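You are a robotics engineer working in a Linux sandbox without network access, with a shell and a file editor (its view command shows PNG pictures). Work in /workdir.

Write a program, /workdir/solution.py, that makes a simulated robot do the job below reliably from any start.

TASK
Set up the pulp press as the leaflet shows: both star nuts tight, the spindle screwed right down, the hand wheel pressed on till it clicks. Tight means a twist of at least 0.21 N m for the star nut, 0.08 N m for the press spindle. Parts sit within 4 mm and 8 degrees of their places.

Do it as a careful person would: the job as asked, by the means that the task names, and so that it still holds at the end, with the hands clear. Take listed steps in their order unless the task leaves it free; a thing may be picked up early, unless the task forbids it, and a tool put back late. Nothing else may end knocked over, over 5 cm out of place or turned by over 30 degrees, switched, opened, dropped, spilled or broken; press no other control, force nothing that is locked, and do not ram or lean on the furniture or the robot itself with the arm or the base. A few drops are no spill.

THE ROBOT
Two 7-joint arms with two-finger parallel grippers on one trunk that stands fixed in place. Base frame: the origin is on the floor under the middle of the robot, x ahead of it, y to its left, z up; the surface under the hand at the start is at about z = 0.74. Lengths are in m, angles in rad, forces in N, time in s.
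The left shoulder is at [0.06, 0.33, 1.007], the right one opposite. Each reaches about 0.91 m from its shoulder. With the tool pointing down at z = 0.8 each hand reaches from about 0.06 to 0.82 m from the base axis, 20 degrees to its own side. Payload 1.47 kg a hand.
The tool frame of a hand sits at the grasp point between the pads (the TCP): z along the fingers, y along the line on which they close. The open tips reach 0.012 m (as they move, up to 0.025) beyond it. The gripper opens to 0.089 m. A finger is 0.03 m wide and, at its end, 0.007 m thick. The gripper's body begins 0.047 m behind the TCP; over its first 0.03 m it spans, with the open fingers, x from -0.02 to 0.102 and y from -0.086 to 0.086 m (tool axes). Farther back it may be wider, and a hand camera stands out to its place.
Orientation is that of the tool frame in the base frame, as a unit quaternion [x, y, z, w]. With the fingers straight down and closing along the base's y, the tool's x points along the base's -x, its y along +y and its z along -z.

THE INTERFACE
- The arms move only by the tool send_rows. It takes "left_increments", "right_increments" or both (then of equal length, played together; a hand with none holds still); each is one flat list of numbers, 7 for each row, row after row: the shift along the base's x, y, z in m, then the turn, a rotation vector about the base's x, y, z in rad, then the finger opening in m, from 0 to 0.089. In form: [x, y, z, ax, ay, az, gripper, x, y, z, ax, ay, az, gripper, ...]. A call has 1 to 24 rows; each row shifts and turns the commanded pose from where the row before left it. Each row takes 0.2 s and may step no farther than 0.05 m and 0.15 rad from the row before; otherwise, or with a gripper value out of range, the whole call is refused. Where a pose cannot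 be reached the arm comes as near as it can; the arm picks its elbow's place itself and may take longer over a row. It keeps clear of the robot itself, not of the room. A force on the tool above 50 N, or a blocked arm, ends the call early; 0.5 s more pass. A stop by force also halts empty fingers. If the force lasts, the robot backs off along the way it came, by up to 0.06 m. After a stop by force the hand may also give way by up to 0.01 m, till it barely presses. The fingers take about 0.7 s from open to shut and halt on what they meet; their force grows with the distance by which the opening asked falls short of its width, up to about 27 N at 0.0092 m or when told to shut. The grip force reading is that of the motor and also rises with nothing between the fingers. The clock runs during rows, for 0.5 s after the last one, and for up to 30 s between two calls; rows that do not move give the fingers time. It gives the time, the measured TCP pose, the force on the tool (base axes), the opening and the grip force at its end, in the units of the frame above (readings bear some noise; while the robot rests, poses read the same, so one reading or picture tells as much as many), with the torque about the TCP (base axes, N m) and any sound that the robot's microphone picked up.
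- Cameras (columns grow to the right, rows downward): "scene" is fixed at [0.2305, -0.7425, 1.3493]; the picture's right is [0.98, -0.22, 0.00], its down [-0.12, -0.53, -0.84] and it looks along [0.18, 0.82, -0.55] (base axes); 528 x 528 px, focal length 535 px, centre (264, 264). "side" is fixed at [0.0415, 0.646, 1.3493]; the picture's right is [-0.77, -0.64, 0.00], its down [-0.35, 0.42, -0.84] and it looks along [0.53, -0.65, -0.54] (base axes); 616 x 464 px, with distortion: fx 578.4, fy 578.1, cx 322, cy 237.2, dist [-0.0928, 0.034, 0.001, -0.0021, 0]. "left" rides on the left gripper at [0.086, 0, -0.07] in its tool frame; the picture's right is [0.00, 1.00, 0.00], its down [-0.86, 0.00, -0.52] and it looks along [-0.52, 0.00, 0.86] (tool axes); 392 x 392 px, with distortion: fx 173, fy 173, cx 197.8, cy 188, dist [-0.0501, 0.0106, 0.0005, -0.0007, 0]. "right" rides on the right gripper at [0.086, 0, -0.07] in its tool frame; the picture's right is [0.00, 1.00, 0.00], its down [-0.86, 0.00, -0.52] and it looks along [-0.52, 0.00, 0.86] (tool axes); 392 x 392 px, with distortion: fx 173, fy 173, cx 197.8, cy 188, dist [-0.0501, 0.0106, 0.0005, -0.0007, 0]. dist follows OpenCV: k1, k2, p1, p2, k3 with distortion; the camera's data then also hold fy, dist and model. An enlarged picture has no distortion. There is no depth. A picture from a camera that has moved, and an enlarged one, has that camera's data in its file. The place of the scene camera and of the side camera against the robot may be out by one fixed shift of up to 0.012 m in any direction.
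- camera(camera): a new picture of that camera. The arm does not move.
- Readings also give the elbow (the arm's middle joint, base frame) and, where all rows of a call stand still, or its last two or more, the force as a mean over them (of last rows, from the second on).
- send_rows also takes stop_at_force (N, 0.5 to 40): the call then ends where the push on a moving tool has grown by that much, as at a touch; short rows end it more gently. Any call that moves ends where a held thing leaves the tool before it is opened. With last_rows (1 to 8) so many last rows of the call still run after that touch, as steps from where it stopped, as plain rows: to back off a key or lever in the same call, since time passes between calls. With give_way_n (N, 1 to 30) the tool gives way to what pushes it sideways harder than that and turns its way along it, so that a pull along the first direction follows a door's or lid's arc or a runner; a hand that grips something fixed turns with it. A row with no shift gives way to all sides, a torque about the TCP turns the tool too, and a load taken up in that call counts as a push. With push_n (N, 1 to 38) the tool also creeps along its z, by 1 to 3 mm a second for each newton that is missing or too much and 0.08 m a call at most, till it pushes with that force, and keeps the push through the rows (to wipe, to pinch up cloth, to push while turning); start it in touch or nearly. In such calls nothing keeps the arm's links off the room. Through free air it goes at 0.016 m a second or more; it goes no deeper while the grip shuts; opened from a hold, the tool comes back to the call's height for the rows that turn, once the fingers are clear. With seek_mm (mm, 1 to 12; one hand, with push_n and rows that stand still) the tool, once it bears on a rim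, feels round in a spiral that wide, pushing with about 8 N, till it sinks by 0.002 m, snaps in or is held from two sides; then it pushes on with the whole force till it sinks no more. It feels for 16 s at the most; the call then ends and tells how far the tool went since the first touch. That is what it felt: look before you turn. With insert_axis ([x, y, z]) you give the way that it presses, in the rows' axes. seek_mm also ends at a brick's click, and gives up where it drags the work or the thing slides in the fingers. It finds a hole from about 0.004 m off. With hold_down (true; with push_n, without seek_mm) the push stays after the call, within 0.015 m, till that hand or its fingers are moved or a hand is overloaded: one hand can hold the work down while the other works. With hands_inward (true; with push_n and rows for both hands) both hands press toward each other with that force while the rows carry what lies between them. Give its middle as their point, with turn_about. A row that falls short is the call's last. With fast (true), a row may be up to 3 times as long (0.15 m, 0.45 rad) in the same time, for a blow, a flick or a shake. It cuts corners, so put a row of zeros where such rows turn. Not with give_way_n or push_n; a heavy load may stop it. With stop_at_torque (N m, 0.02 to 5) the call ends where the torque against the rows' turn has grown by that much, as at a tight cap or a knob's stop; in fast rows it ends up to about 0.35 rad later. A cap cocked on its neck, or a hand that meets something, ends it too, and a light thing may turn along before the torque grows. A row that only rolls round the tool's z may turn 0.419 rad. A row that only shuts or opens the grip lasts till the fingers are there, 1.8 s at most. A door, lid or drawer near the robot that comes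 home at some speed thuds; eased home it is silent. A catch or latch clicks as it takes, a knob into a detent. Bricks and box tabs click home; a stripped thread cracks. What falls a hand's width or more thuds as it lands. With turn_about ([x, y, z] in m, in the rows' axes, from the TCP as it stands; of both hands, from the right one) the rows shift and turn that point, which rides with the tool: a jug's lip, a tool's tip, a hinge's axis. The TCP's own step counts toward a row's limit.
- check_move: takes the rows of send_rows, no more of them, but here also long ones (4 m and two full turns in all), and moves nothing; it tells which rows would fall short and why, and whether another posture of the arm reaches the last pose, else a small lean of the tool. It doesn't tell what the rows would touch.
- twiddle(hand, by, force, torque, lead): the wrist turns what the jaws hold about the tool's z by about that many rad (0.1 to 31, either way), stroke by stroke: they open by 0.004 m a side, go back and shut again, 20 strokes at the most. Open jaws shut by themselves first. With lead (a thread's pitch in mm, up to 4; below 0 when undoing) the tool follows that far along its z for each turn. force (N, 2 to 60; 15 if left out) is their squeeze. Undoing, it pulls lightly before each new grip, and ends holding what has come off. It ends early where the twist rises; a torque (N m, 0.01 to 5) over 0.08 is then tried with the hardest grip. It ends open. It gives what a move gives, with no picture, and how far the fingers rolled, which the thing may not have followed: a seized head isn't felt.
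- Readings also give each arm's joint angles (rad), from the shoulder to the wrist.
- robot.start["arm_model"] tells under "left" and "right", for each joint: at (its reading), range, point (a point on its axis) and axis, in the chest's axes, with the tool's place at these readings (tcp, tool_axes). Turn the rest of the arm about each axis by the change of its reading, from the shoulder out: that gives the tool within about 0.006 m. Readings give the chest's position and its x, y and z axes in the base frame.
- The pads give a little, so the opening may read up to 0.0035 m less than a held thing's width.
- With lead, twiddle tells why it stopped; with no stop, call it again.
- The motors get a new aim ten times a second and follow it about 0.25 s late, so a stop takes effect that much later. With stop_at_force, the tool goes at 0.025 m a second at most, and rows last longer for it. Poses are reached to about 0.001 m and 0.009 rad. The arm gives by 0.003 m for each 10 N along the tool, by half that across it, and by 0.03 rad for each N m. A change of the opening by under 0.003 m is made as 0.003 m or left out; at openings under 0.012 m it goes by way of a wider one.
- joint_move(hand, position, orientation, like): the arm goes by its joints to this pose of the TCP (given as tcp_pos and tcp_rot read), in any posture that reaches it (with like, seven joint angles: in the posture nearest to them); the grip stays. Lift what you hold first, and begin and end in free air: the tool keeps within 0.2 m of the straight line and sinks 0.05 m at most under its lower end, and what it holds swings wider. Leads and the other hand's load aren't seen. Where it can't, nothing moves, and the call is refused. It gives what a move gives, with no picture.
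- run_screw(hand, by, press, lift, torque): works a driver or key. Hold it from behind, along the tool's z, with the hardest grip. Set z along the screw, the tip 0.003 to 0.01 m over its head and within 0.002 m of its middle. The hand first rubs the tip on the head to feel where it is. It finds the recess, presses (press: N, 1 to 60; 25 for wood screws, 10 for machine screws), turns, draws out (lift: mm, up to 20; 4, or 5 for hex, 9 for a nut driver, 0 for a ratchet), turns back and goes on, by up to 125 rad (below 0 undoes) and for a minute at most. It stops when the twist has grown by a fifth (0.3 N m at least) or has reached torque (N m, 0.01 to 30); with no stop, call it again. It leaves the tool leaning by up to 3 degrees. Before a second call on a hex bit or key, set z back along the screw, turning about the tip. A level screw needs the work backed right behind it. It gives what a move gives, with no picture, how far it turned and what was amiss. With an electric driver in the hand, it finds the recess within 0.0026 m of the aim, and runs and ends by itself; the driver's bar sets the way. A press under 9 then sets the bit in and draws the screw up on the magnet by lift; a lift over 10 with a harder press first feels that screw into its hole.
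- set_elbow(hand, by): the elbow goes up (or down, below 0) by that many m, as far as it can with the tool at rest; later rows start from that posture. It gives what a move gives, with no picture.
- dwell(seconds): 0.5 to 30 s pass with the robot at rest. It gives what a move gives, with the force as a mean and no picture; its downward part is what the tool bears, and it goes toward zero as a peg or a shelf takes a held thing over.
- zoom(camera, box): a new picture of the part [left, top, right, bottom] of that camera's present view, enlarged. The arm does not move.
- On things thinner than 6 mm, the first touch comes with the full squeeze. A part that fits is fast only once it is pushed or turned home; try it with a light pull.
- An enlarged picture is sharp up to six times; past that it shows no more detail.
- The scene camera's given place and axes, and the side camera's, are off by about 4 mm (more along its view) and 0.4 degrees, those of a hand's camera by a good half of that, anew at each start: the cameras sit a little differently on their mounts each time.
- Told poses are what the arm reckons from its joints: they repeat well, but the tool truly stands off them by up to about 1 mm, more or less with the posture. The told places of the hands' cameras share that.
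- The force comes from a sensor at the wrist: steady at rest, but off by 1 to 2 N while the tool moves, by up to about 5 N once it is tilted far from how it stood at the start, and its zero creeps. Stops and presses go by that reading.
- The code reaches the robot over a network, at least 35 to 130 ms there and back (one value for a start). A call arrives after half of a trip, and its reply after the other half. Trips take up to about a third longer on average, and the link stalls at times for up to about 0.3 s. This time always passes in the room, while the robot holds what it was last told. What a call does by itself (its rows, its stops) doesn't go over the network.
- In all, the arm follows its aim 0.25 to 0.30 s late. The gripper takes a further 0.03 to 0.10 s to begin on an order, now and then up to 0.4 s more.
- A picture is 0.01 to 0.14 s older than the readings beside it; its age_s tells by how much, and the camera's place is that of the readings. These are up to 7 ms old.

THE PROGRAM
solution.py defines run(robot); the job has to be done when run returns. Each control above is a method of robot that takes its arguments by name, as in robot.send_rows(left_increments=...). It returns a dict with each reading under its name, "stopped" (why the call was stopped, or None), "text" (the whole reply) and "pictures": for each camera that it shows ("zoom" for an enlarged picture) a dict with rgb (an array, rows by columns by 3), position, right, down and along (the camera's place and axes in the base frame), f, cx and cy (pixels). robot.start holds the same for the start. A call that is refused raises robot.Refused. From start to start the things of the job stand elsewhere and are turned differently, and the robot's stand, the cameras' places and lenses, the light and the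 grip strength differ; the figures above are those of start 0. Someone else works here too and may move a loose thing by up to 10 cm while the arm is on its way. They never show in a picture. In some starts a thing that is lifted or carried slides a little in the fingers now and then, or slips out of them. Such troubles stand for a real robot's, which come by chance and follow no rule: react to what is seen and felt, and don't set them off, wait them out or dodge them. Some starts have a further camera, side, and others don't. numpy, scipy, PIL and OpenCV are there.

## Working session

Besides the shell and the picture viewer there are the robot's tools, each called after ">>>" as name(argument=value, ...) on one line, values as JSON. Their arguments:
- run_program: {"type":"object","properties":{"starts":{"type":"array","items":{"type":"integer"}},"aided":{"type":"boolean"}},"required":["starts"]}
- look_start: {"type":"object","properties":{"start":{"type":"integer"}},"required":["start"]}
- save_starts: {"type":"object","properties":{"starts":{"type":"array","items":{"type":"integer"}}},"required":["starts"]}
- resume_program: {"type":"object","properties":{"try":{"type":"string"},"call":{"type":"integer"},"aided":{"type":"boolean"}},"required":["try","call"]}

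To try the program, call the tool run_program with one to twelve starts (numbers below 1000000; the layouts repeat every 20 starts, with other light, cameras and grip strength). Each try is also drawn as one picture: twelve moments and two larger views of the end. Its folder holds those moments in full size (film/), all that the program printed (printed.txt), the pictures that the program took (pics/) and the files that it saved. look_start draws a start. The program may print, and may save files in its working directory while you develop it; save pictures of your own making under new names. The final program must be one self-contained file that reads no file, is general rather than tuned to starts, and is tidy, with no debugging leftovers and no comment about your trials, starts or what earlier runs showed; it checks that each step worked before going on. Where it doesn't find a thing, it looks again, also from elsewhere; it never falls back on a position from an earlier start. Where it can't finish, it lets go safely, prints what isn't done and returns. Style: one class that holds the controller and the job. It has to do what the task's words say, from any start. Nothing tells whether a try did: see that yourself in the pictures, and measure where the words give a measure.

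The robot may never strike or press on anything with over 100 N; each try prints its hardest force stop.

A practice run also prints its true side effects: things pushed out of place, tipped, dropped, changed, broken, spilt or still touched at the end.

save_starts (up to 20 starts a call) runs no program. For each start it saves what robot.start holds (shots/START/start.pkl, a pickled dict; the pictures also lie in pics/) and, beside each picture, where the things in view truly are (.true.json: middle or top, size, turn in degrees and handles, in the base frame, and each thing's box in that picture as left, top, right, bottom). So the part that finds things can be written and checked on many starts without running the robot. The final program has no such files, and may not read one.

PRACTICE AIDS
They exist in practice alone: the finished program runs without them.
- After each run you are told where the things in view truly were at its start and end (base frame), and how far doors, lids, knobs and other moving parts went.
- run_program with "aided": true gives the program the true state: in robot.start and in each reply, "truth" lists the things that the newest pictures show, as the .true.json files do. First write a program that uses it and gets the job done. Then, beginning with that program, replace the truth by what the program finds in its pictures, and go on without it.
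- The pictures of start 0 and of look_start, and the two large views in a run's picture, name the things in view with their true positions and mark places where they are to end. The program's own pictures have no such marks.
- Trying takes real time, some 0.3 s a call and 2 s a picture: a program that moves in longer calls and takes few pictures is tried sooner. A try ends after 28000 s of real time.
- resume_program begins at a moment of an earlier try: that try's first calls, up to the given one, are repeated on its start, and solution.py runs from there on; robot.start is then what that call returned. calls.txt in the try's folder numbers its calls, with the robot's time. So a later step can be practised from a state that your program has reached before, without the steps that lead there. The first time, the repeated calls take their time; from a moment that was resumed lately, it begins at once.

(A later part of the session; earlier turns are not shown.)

View /workdir/dev/m_side.png

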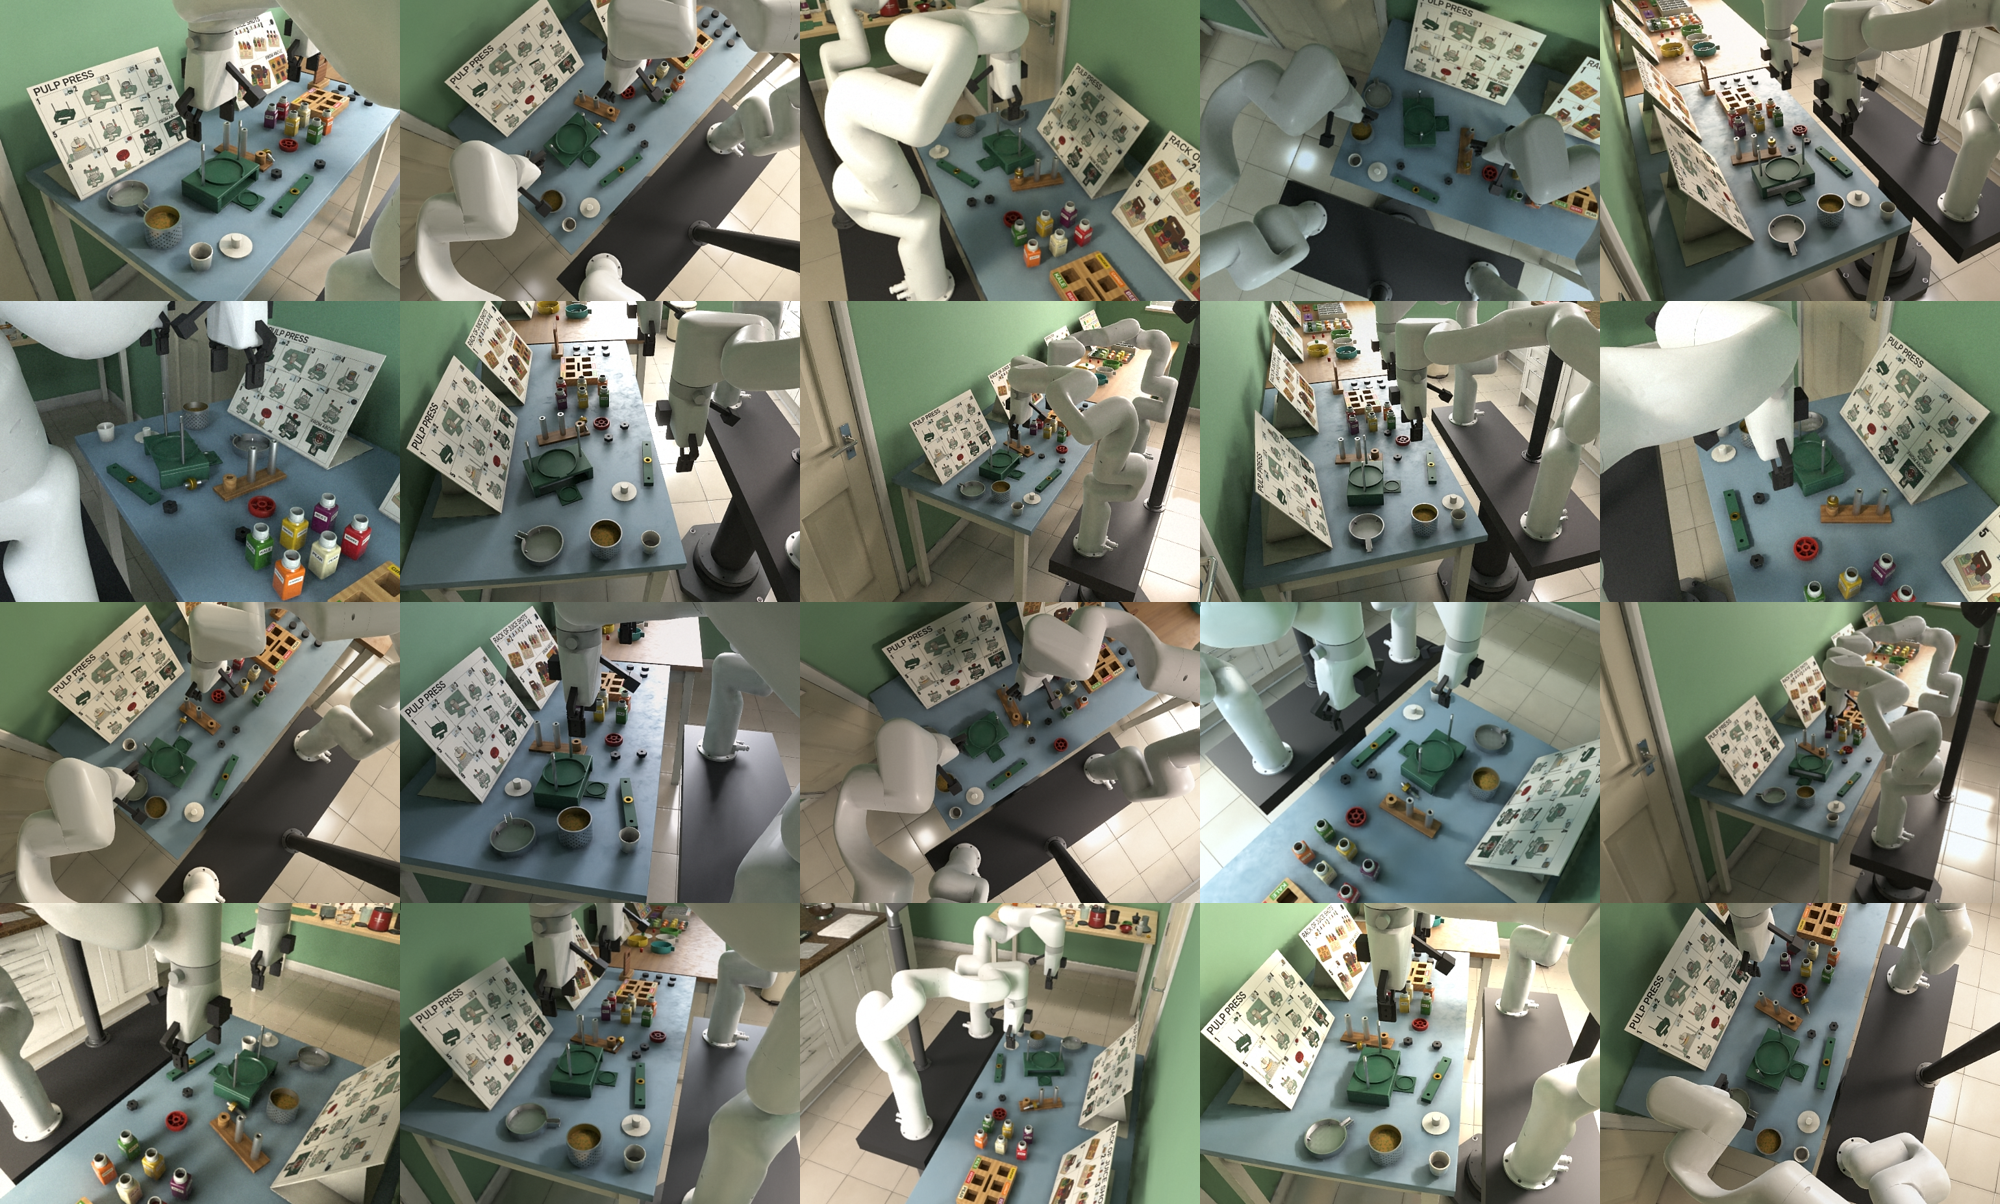

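View /workdir/dev/m_left.png

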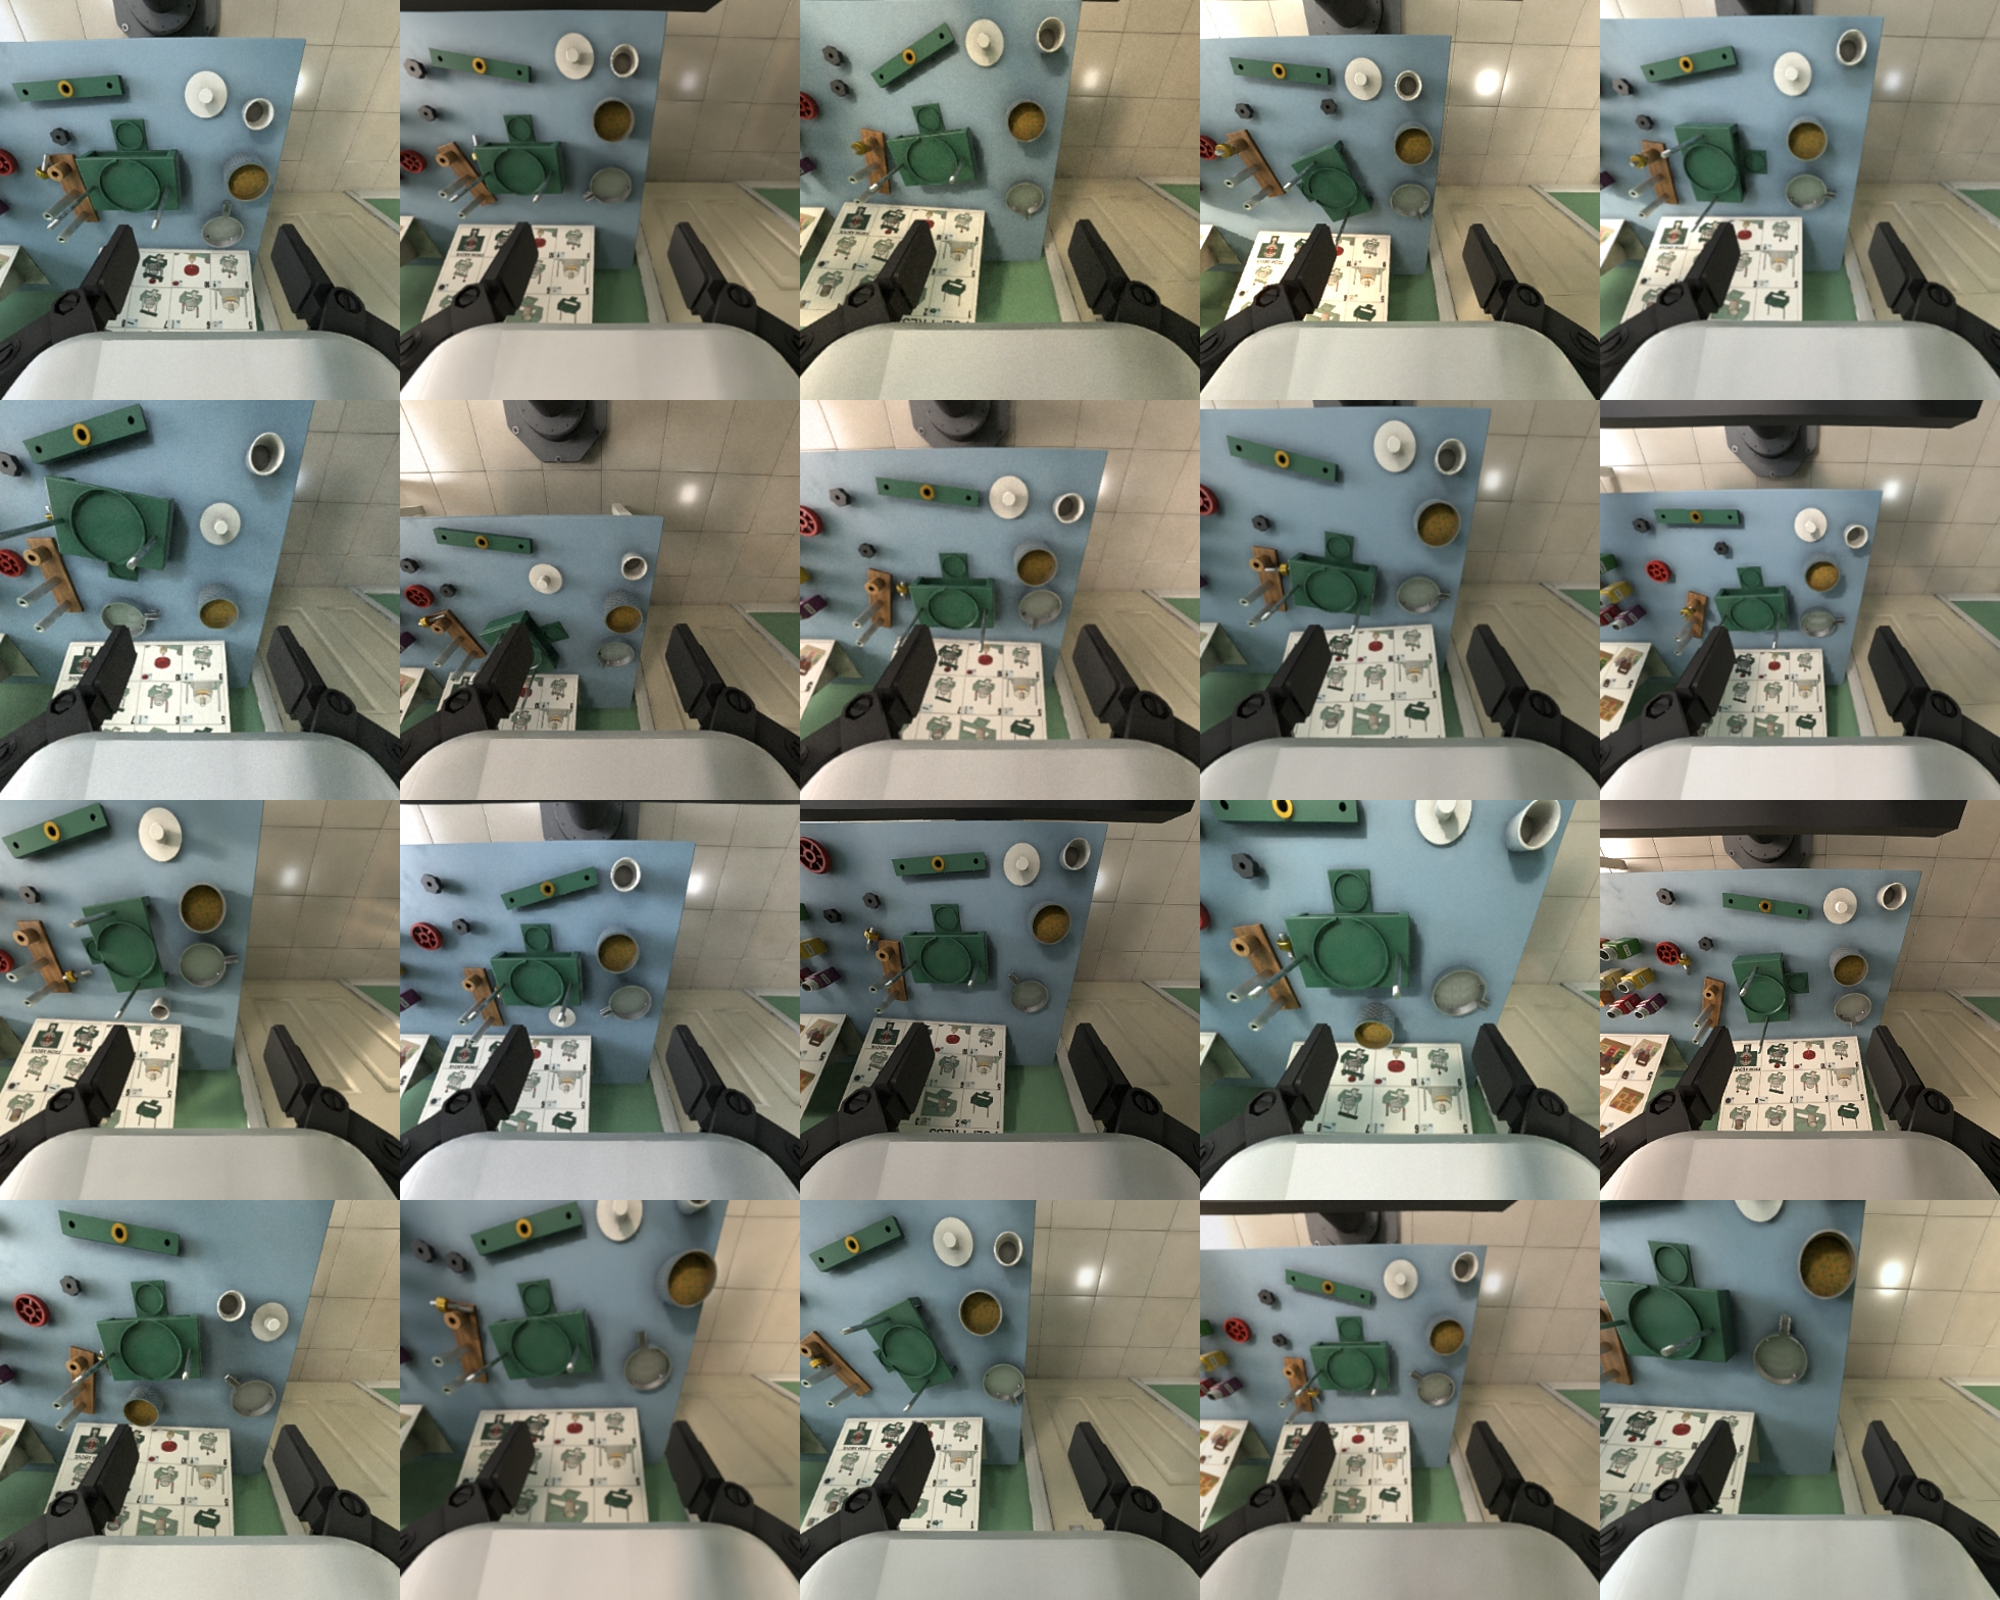

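```bash
cd /workdir; cat > solution.py <<'E'
import numpy as np
from PIL import Image
def run(robot):
    def z(cam,box,name):
        r=robot.zoom(camera=cam,box=box)
        p=r['pictures']['zoom']
        print(name,{k:(v.shape if k=='rgb' else v) for k,v in p.items()})
        print(r['text'])
        Image.fromarray(p['rgb']).save(name+'.png')
    r=robot.send_rows(left_increments=[-0.0,0.0,0.03,0,0,0,0.089]*5)
    print(r.keys()); print(r['text']); print(r['pictures'].keys())
    z('side',[35,65,305,320],'leaf_all')
    z('side',[40,100,160,220],'leaf_a')
    z('side',[140,80,260,200],'leaf_b')
    z('side',[70,180,190,300],'leaf_c')
    z('side',[170,150,290,270],'leaf_d')
    z('side',[270,180,440,350],'stand')
    z('side',[160,260,300,400],'pan')
    z('side',[280,330,400,430],'cup')
    z('side',[390,200,510,340],'beam')
    z('scene',[310,285,430,405],'peg')
    z('scene',[315,345,375,385],'spin')
    z('scene',[325,380,385,440],'wheel')
E
```

```text
(no output)
```

>>> run_program(starts=[0])

```text
start 0: the program ran to its end; ended at 5 s after 13 calls; force stops 0; side effects: none; picture: runs/002_start0/film.png
truly, at the start (base frame, m): press stand middle [0.484, 0.02, 0.824], turned -90.0 degrees; catch cup middle [0.387, 0.249, 0.76], turned -96.0 degrees; spouted pan middle [0.645, 0.209, 0.752], turned -96.0 degrees; pulp basket middle [0.501, 0.242, 0.77], turned -85.0 degrees; pressing plate middle [0.361, 0.164, 0.755], turned -86.0 degrees; press column middle [0.61, -0.128, 0.793], turned -90.0 degrees; press column middle [0.55, -0.128, 0.793], turned -90.0 degrees; press beam middle [0.347, -0.065, 0.749], turned 92.0 degrees; star nut middle [0.425, -0.11, 0.749], turned 92.0 degrees; star nut middle [0.353, -0.228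, 0.749], turned -113.0 degrees; press spindle middle [0.486, -0.166, 0.755], turned -119.0 degrees; hand wheel middle [0.475, -0.265, 0.748], turned 28.0 degrees; kale shot bottle middle [0.43, -0.345, 0.78], turned -95.0 degrees; peg board middle [0.55, -0.128, 0.76], turned -90.0 degrees; ginger shot bottle middle [0.51, -0.345, 0.78], turned -85.0 degrees; beet shot bottle middle [0.59, -0.345, 0.78], turned -75.0 degrees
truly, at the end (base frame, m): press stand middle [0.484, 0.02, 0.824], turned -90.0 degrees; catch cup middle [0.387, 0.249, 0.76], turned -96.0 degrees; spouted pan middle [0.645, 0.209, 0.752], turned -96.0 degrees; pulp basket middle [0.501, 0.242, 0.77], turned -85.0 degrees; pressing plate middle [0.361, 0.164, 0.755], turned -86.0 degrees; press column middle [0.61, -0.128, 0.793], turned -90.0 degrees; press column middle [0.55, -0.128, 0.793], turned -90.0 degrees; press beam middle [0.347, -0.065, 0.749], turned 92.0 degrees; star nut middle [0.425, -0.11, 0.749], turned 92.0 degrees; star nut middle [0.353, -0.228, 0.749], turned -113.0 degrees; press spindle middle [0.486, -0.166, 0.755], turned -119.0 degrees; hand wheel middle [0.475, -0.265, 0.748], turned 28.0 degrees; kale shot bottle middle [0.43, -0.345, 0.78], turned -95.0 degrees; peg board middle [0.55, -0.128, 0.76], turned -90.0 degrees; ginger shot bottle middle [0.51, -0.345, 0.78], turned -85.0 degrees; beet shot bottle middle [0.59, -0.345, 0.78], turned -75.0 degrees
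and cy of its own
leaf_d {'position': array([0.0415, 0.646 , 1.3493]), 'right': array([-0.7717, -0.6359,  0.    ]), 'down': array([-0.3466,  0.4206, -0.8385]), 'along': array([ 0.5332, -0.6471, -0.5449]), 'f': 2210.1, 'cx': 661.4, 'cy': 335.9, 'age_s': 0.053, 'rgb': (462, 616, 3)}
3.82 times; it has an f, cx and cy of its own
stand {'position': array([0.0415, 0.646 , 1.3493]), 'right': array([-0.7717, -0.6359,  0.    ]), 'down': array([-0.3466,  0.4206, -0.8385]), 'along': array([ 0.5332, -0.6471, -0.5449]), 'f': 1560.2, 'cx': 217.7, 'cy': 155.3, 'age_s': 0.034, 'rgb': (462, 616, 3)}
2.70 times; it has an f, cx and cy of its own
pan {'position': array([0.0415, 0.646 , 1.3493]), 'right': array([-0.7717, -0.6359,  0.    ]), 'down': array([-0.3466,  0.4206, -0.8385]), 'along': array([ 0.5332, -0.6471, -0.5449]), 'f': 1881.2, 'cx': 610.0, 'cy': -74.2, 'age_s': 0.048, 'rgb': (462, 616, 3)}
3.25 times; it has an f, cx and cy of its own
cup {'position': array([0.0415, 0.646 , 1.3493]), 'right': array([-0.7717, -0.6359,  0.    ]), 'down': array([-0.3466,  0.4206, -0.8385]), 'along': array([ 0.5332, -0.6471, -0.5449]), 'f': 2619.0, 'cx': 224.6, 'cy': -421.5, 'age_s': 0.025, 'rgb': (462, 616, 3)}
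4.53 times; it has an f, cx and cy of its own
beam {'position': array([0.0415, 0.646 , 1.3493]), 'right': array([-0.7717, -0.6359,  0.    ]), 'down': array([-0.3466,  0.4206, -0.8385]), 'along': array([ 0.5332, -0.6471, -0.5449]), 'f': 1882.3, 'cx': -113.4, 'cy': 122.8, 'age_s': 0.026, 'rgb': (462, 616, 3)}
3.25 times; it has an f, cx and cy of its own
peg {'position': array([ 0.2305, -0.7425,  1.3493]), 'right': array([ 0.9757, -0.2192,  0.    ]), 'down': array([-0.1199, -0.5336, -0.8372]), 'along': array([ 0.1836,  0.8168, -0.5469]), 'f': 2353.7, 'cx': -202.4, 'cy': -92.4, 'age_s': 0.047, 'rgb': (528, 528, 3)}
4.40 times; it has an f, cx and cy of its own
spin {'position': array([ 0.2305, -0.7425,  1.3493]), 'right': array([ 0.9757, -0.2192,  0.    ]), 'down': array([-0.1199, -0.5336, -0.8372]), 'along': array([ 0.1836,  0.8168, -0.5469]), 'f': 4707.4, 'cx': -448.8, 'cy': -624.8, 'age_s': 0.028, 'rgb': (528, 528, 3)}
8.80 times; it has an f, cx and cy of its own
wheel {'position': array([ 0.2305, -0.7425,  1.3493]), 'right': array([ 0.9757, -0.2192,  0.    ]), 'down': array([-0.1199, -0.5336, -0.8372]), 'along': array([ 0.1836,  0.8168, -0.5469]), 'f': 4707.4, 'cx': -536.8, 'cy': -1020.8, 'age_s': 0.052, 'rgb': (528, 528, 3)}
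8.80 times; it has an f, cx and cy of its own
```

```bash
cd /workdir; ls -R runs | head -60; head -50 runs/002_start0/printed.txt; cat runs/002_start0/calls.txt
cat > dev/mont.py <<'E'
import sys
from PIL import Image, ImageDraw
out=sys.argv[1]; cols=int(sys.argv[2]); w=int(sys.argv[3]); fs=sys.argv[4:]
ims=[Image.open(f).convert('RGB') for f in fs]
h=int(w*max(i.height/i.width for i in ims))
M=Image.new('RGB',(w*cols,h*((len(ims)+cols-1)//cols)))
for i,im in enumerate(ims):
    t=im.resize((w,int(w*im.height/im.width)),Image.LANCZOS)
    ImageDraw.Draw(t).text((3,3),fs[i].split('/')[-1],fill=(255,0,255))
    M.paste(t,((i%cols)*w,(i//cols)*h))
M.save(out)
E
cd runs/002_start0; python3 ../../dev/mont.py ../../dev/a.png 2 900 leaf_a.png leaf_b.png leaf_c.png leaf_d.png;  python3 ../../dev/mont.py ../../dev/b.png 3 616 stand.png pan.png cup.png beam.png peg.png spin.png wheel.png leaf_all.png
```

```text
runs:
002_start0

runs/002_start0:
beam.png
calls.txt
cup.png
film
film.png
leaf_a.png
leaf_all.png
leaf_b.png
leaf_c.png
leaf_d.png
pan.png
peg.png
pics
printed.txt
solution.py
spin.png
stand.png
wheel.png

runs/002_start0/film:
00_0s.png
01_0s.png
02_0s.png
03_0s.png
04_0s.png
05_0s.png
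06_5s.png
07_5s.png
08_5s.png
09_5s.png
10_5s.png
11_5s.png

runs/002_start0/pics:
000_left.json
000_left.png
000_right.json
000_right.png
000_scene.json
000_scene.png
000_side.json
000_side.png
002_zoom.json
002_zoom.png
003_zoom.json
003_zoom.png
004_zoom.json
004_zoom.png
005_zoom.json
005_zoom.png
006_zoom.json
006_zoom.png
007_zoom.json
007_zoom.png
008_zoom.json
008_zoom.png
dict_keys(['stopped', 'text', 'time_s', 'left_tcp_pos', 'left_tcp_rot', 'left_force', 'left_wrist_torque', 'left_gripper_width', 'left_finger_force', 'left_joint angles', 'left_elbow', 'right_tcp_pos', 'right_tcp_rot', 'right_force', 'right_wrist_torque', 'right_gripper_width', 'right_finger_force', 'right_joint angles', 'right_elbow', "left joints allow a turn about the tool's z of", 'chest position', 'chest axes', 'pictures'])
time_s: 1.6
left_tcp_pos: [0.4341, 0.1588, 1.1642]
left_tcp_rot: [0.0, 1.0, 0.0, 0.0]
left_force: [0.4, 0.1, 0.1]
left_wrist_torque: [-0.02, 0.05, 0.0]
left_gripper_width: 0.0887
left_finger_force: 0.1
left_joint angles: [0.686, -0.18, -0.222, 1.662, -0.04, 1.656, -2.676]
left_elbow: [0.066, 0.3399, 1.3041]
right_tcp_pos: [0.4234, -0.187, 1.022]
right_tcp_rot: [0.0, 1.0, 0.001, 0.0]
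right_force: [0.2, 0.1, -0.1]
right_wrist_torque: [-0.01, 0.02, 0.0]
right_gripper_width: 0.0887
right_finger_force: 0.0
right_joint angles: [1.419, -0.497, -0.864, 2.169, -0.382, 1.33, -2.426]
right_elbow: [0.083, -0.444, 1.2809]
left joints allow a turn about the tool's z of: [0.349, -5.76]
chest position: [0.0003, 0.0001, 1.0071]
chest axes: [[1.0, 0.0, 0.0], [0.0, 1.0, 0.0], [0.0, 0.0, 1.0]]
dict_keys([])
leaf_all {'position': array([0.0415, 0.646 , 1.3493]), 'right': array([-0.7717, -0.6359,  0.    ]), 'down': array([-0.3466,  0.4206, -0.8385]), 'along': array([ 0.5332, -0.6471, -0.5449]), 'f': 1021.0, 'cx': 582.8, 'cy': 312.8, 'age_s': 0.031, 'rgb': (462, 616, 3)}
1.77 times; it has an f, cx and cy of its own
leaf_a {'position': array([0.0415, 0.646 , 1.3493]), 'right': array([-0.7717, -0.6359,  0.    ]), 'down': array([-0.3466,  0.4206, -0.8385]), 'along': array([ 0.5332, -0.6471, -0.5449]), 'f': 2166.4, 'cx': 1153.2, 'cy': 527.0, 'age_s': 0.035, 'rgb': (462, 616, 3)}
3.75 times; it has an f, cx and cy of its own
leaf_b {'position': array([0.0415, 0.646 , 1.3493]), 'right': array([-0.7717, -0.6359,  0.    ]), 'down': array([-0.3466,  0.4206, -0.8385]), 'along': array([ 0.5332, -0.6471, -0.5449]), 'f': 2181.8, 'cx': 772.9, 'cy': 602.3, 'age_s': 0.025, 'rgb': (462, 616, 3)}
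3.77 times; it has an f, cx and cy of its own
leaf_c {'position': array([0.0415, 0.646 , 1.3493]), 'right': array([-0.7717, -0.6359,  0.    ]), 'down': array([-0.3466,  0.4206, -0.8385]), 'along': array([ 0.5332, -0.6471, -0.5449]), 'f': 2191.1, 'cx': 1043.3, 'cy': 220.7, 'age_s': 0.049, 'rgb': (462, 616, 3)}
3.79 times; it has an f, cx and cy of its own
leaf_d {'position': array([0.0415, 0.646 , 1.3493]), 'right': array([-0.7717, -0.6359,  0.    ]), 'down': array([-0.3466,  0.4206, -0.8385]), 'along': array([ 0.5332, -0.6471, -0.5449]), 'f': 2210.1, 'cx': 661.4, 'cy': 335.9, 'age_s': 0.053, 'rgb': (462, 616, 3)}
3.82 times; it has an f, cx and cy of its own
stand {'position': array([0.0415, 0.646 , 1.3493]), 'right': array([-0.7717, -0.6359,  0.    ]), 'down': array([-0.3466,  0.4206, -0.8385]), 'along': array([ 0.5332, -0.6471, -0.5449]), 'f': 1560.2, 'cx': 217.7, 'cy': 155.3, 'age_s': 0.034, 'rgb': (462, 616, 3)}
2.70 times; it has an f, cx and cy of its own
pan {'position': array([0.0415, 0.646 , 1.3493]), 'right': array([-0.7717, -0.6359,  0.    ]), 'down': array([-0.3466,  0.4206, -0.8385]), 'along': array([ 0.5332, -0.6471, -0.5449]), 'f': 1881.2, 'cx': 610.0, 'cy': -74.2, 'age_s': 0.048, 'rgb': (462, 616, 3)}
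3.25 times; it has an f, cx and cy of its own
cup {'position': array([0.0415, 0.646 , 1.3493]), 'right': array([-0.7717, -0.6359,  0.    ]), 'down': array([-0.3466,  0.4206, -0.8385]), 'along': array([ 0.5332, -0.6471, -0.5449]), 'f': 2619.0, 'cx': 224.6, 'cy': -421.5, 'age_s': 0.025, 'rgb': (462, 616, 3)}
4.53 times; it has an f, cx and cy of its own
beam {'position': array([0.0415, 0.646 , 1.3493]), 'right': array([-0.7717, -0.6359,  0.    ]), 'down': array([-0.3466,  0.4206, -0.8385]), 'along': array([ 0.5332, -0.6471, -0.5449]), 'f': 1882.3, 'cx': -113.4, 'cy': 122.8, 'age_s': 0.026, 'rgb': (462, 616, 3)}
3.25 times; it has an f, cx and cy of its own
peg {'position': array([ 0.2305, -0.7425,  1.3493]), 'right': array([ 0.9757, -0.2192,  0.    ]), 'down': array([-0.1199, -0.5336, -0.8372]), 'along': array([ 0.1836,  0.8168, -0.5469]), 'f': 2353.7, 'cx': -202.4, 'cy': -92.4, 'age_s': 0.047, 'rgb': (528, 528, 3)}
4.40 times; it has an f, cx and cy of its own
spin {'position': array([ 0.2305, -0.7425,  1.3493]), 'right': array([ 0.9757, -0.2192,  0.    ]), 'down': array([-0.1199, -0.5336, -0.8372]), 'along': array([ 0.1836,  0.8168, -0.5469]), 'f': 4707.4, 'cx': -448.8, 'cy': -624.8, 'age_s': 0.028, 'rgb': (528, 528, 3)}
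8.80 times; it has an f, cx and cy of its own
wheel {'position': array([ 0.2305, -0.7425,  1.3493]), 'right': array([ 0.9757, -0.2192,  0.    ]), 'down': array([-0.1199, -0.5336, -0.8372]), 'along': array([ 0.1836,  0.8168, -0.5469]), 'f': 4707.4, 'cx': -536.8, 'cy': -1020.8, 'age_s': 0.052, 'rgb': (528, 528, 3)}
8.80 times; it has an f, cx and cy of its own
1 1.6 s send_rows
2 1.7 s zoom
3 2.0 s zoom
4 2.3 s zoom
5 2.6 s zoom
6 2.9 s zoom
7 3.1 s zoom
8 3.4 s zoom
9 3.7 s zoom
10 4.0 s zoom
11 4.3 s zoom
12 4.6 s zoom
13 4.9 s zoom
```

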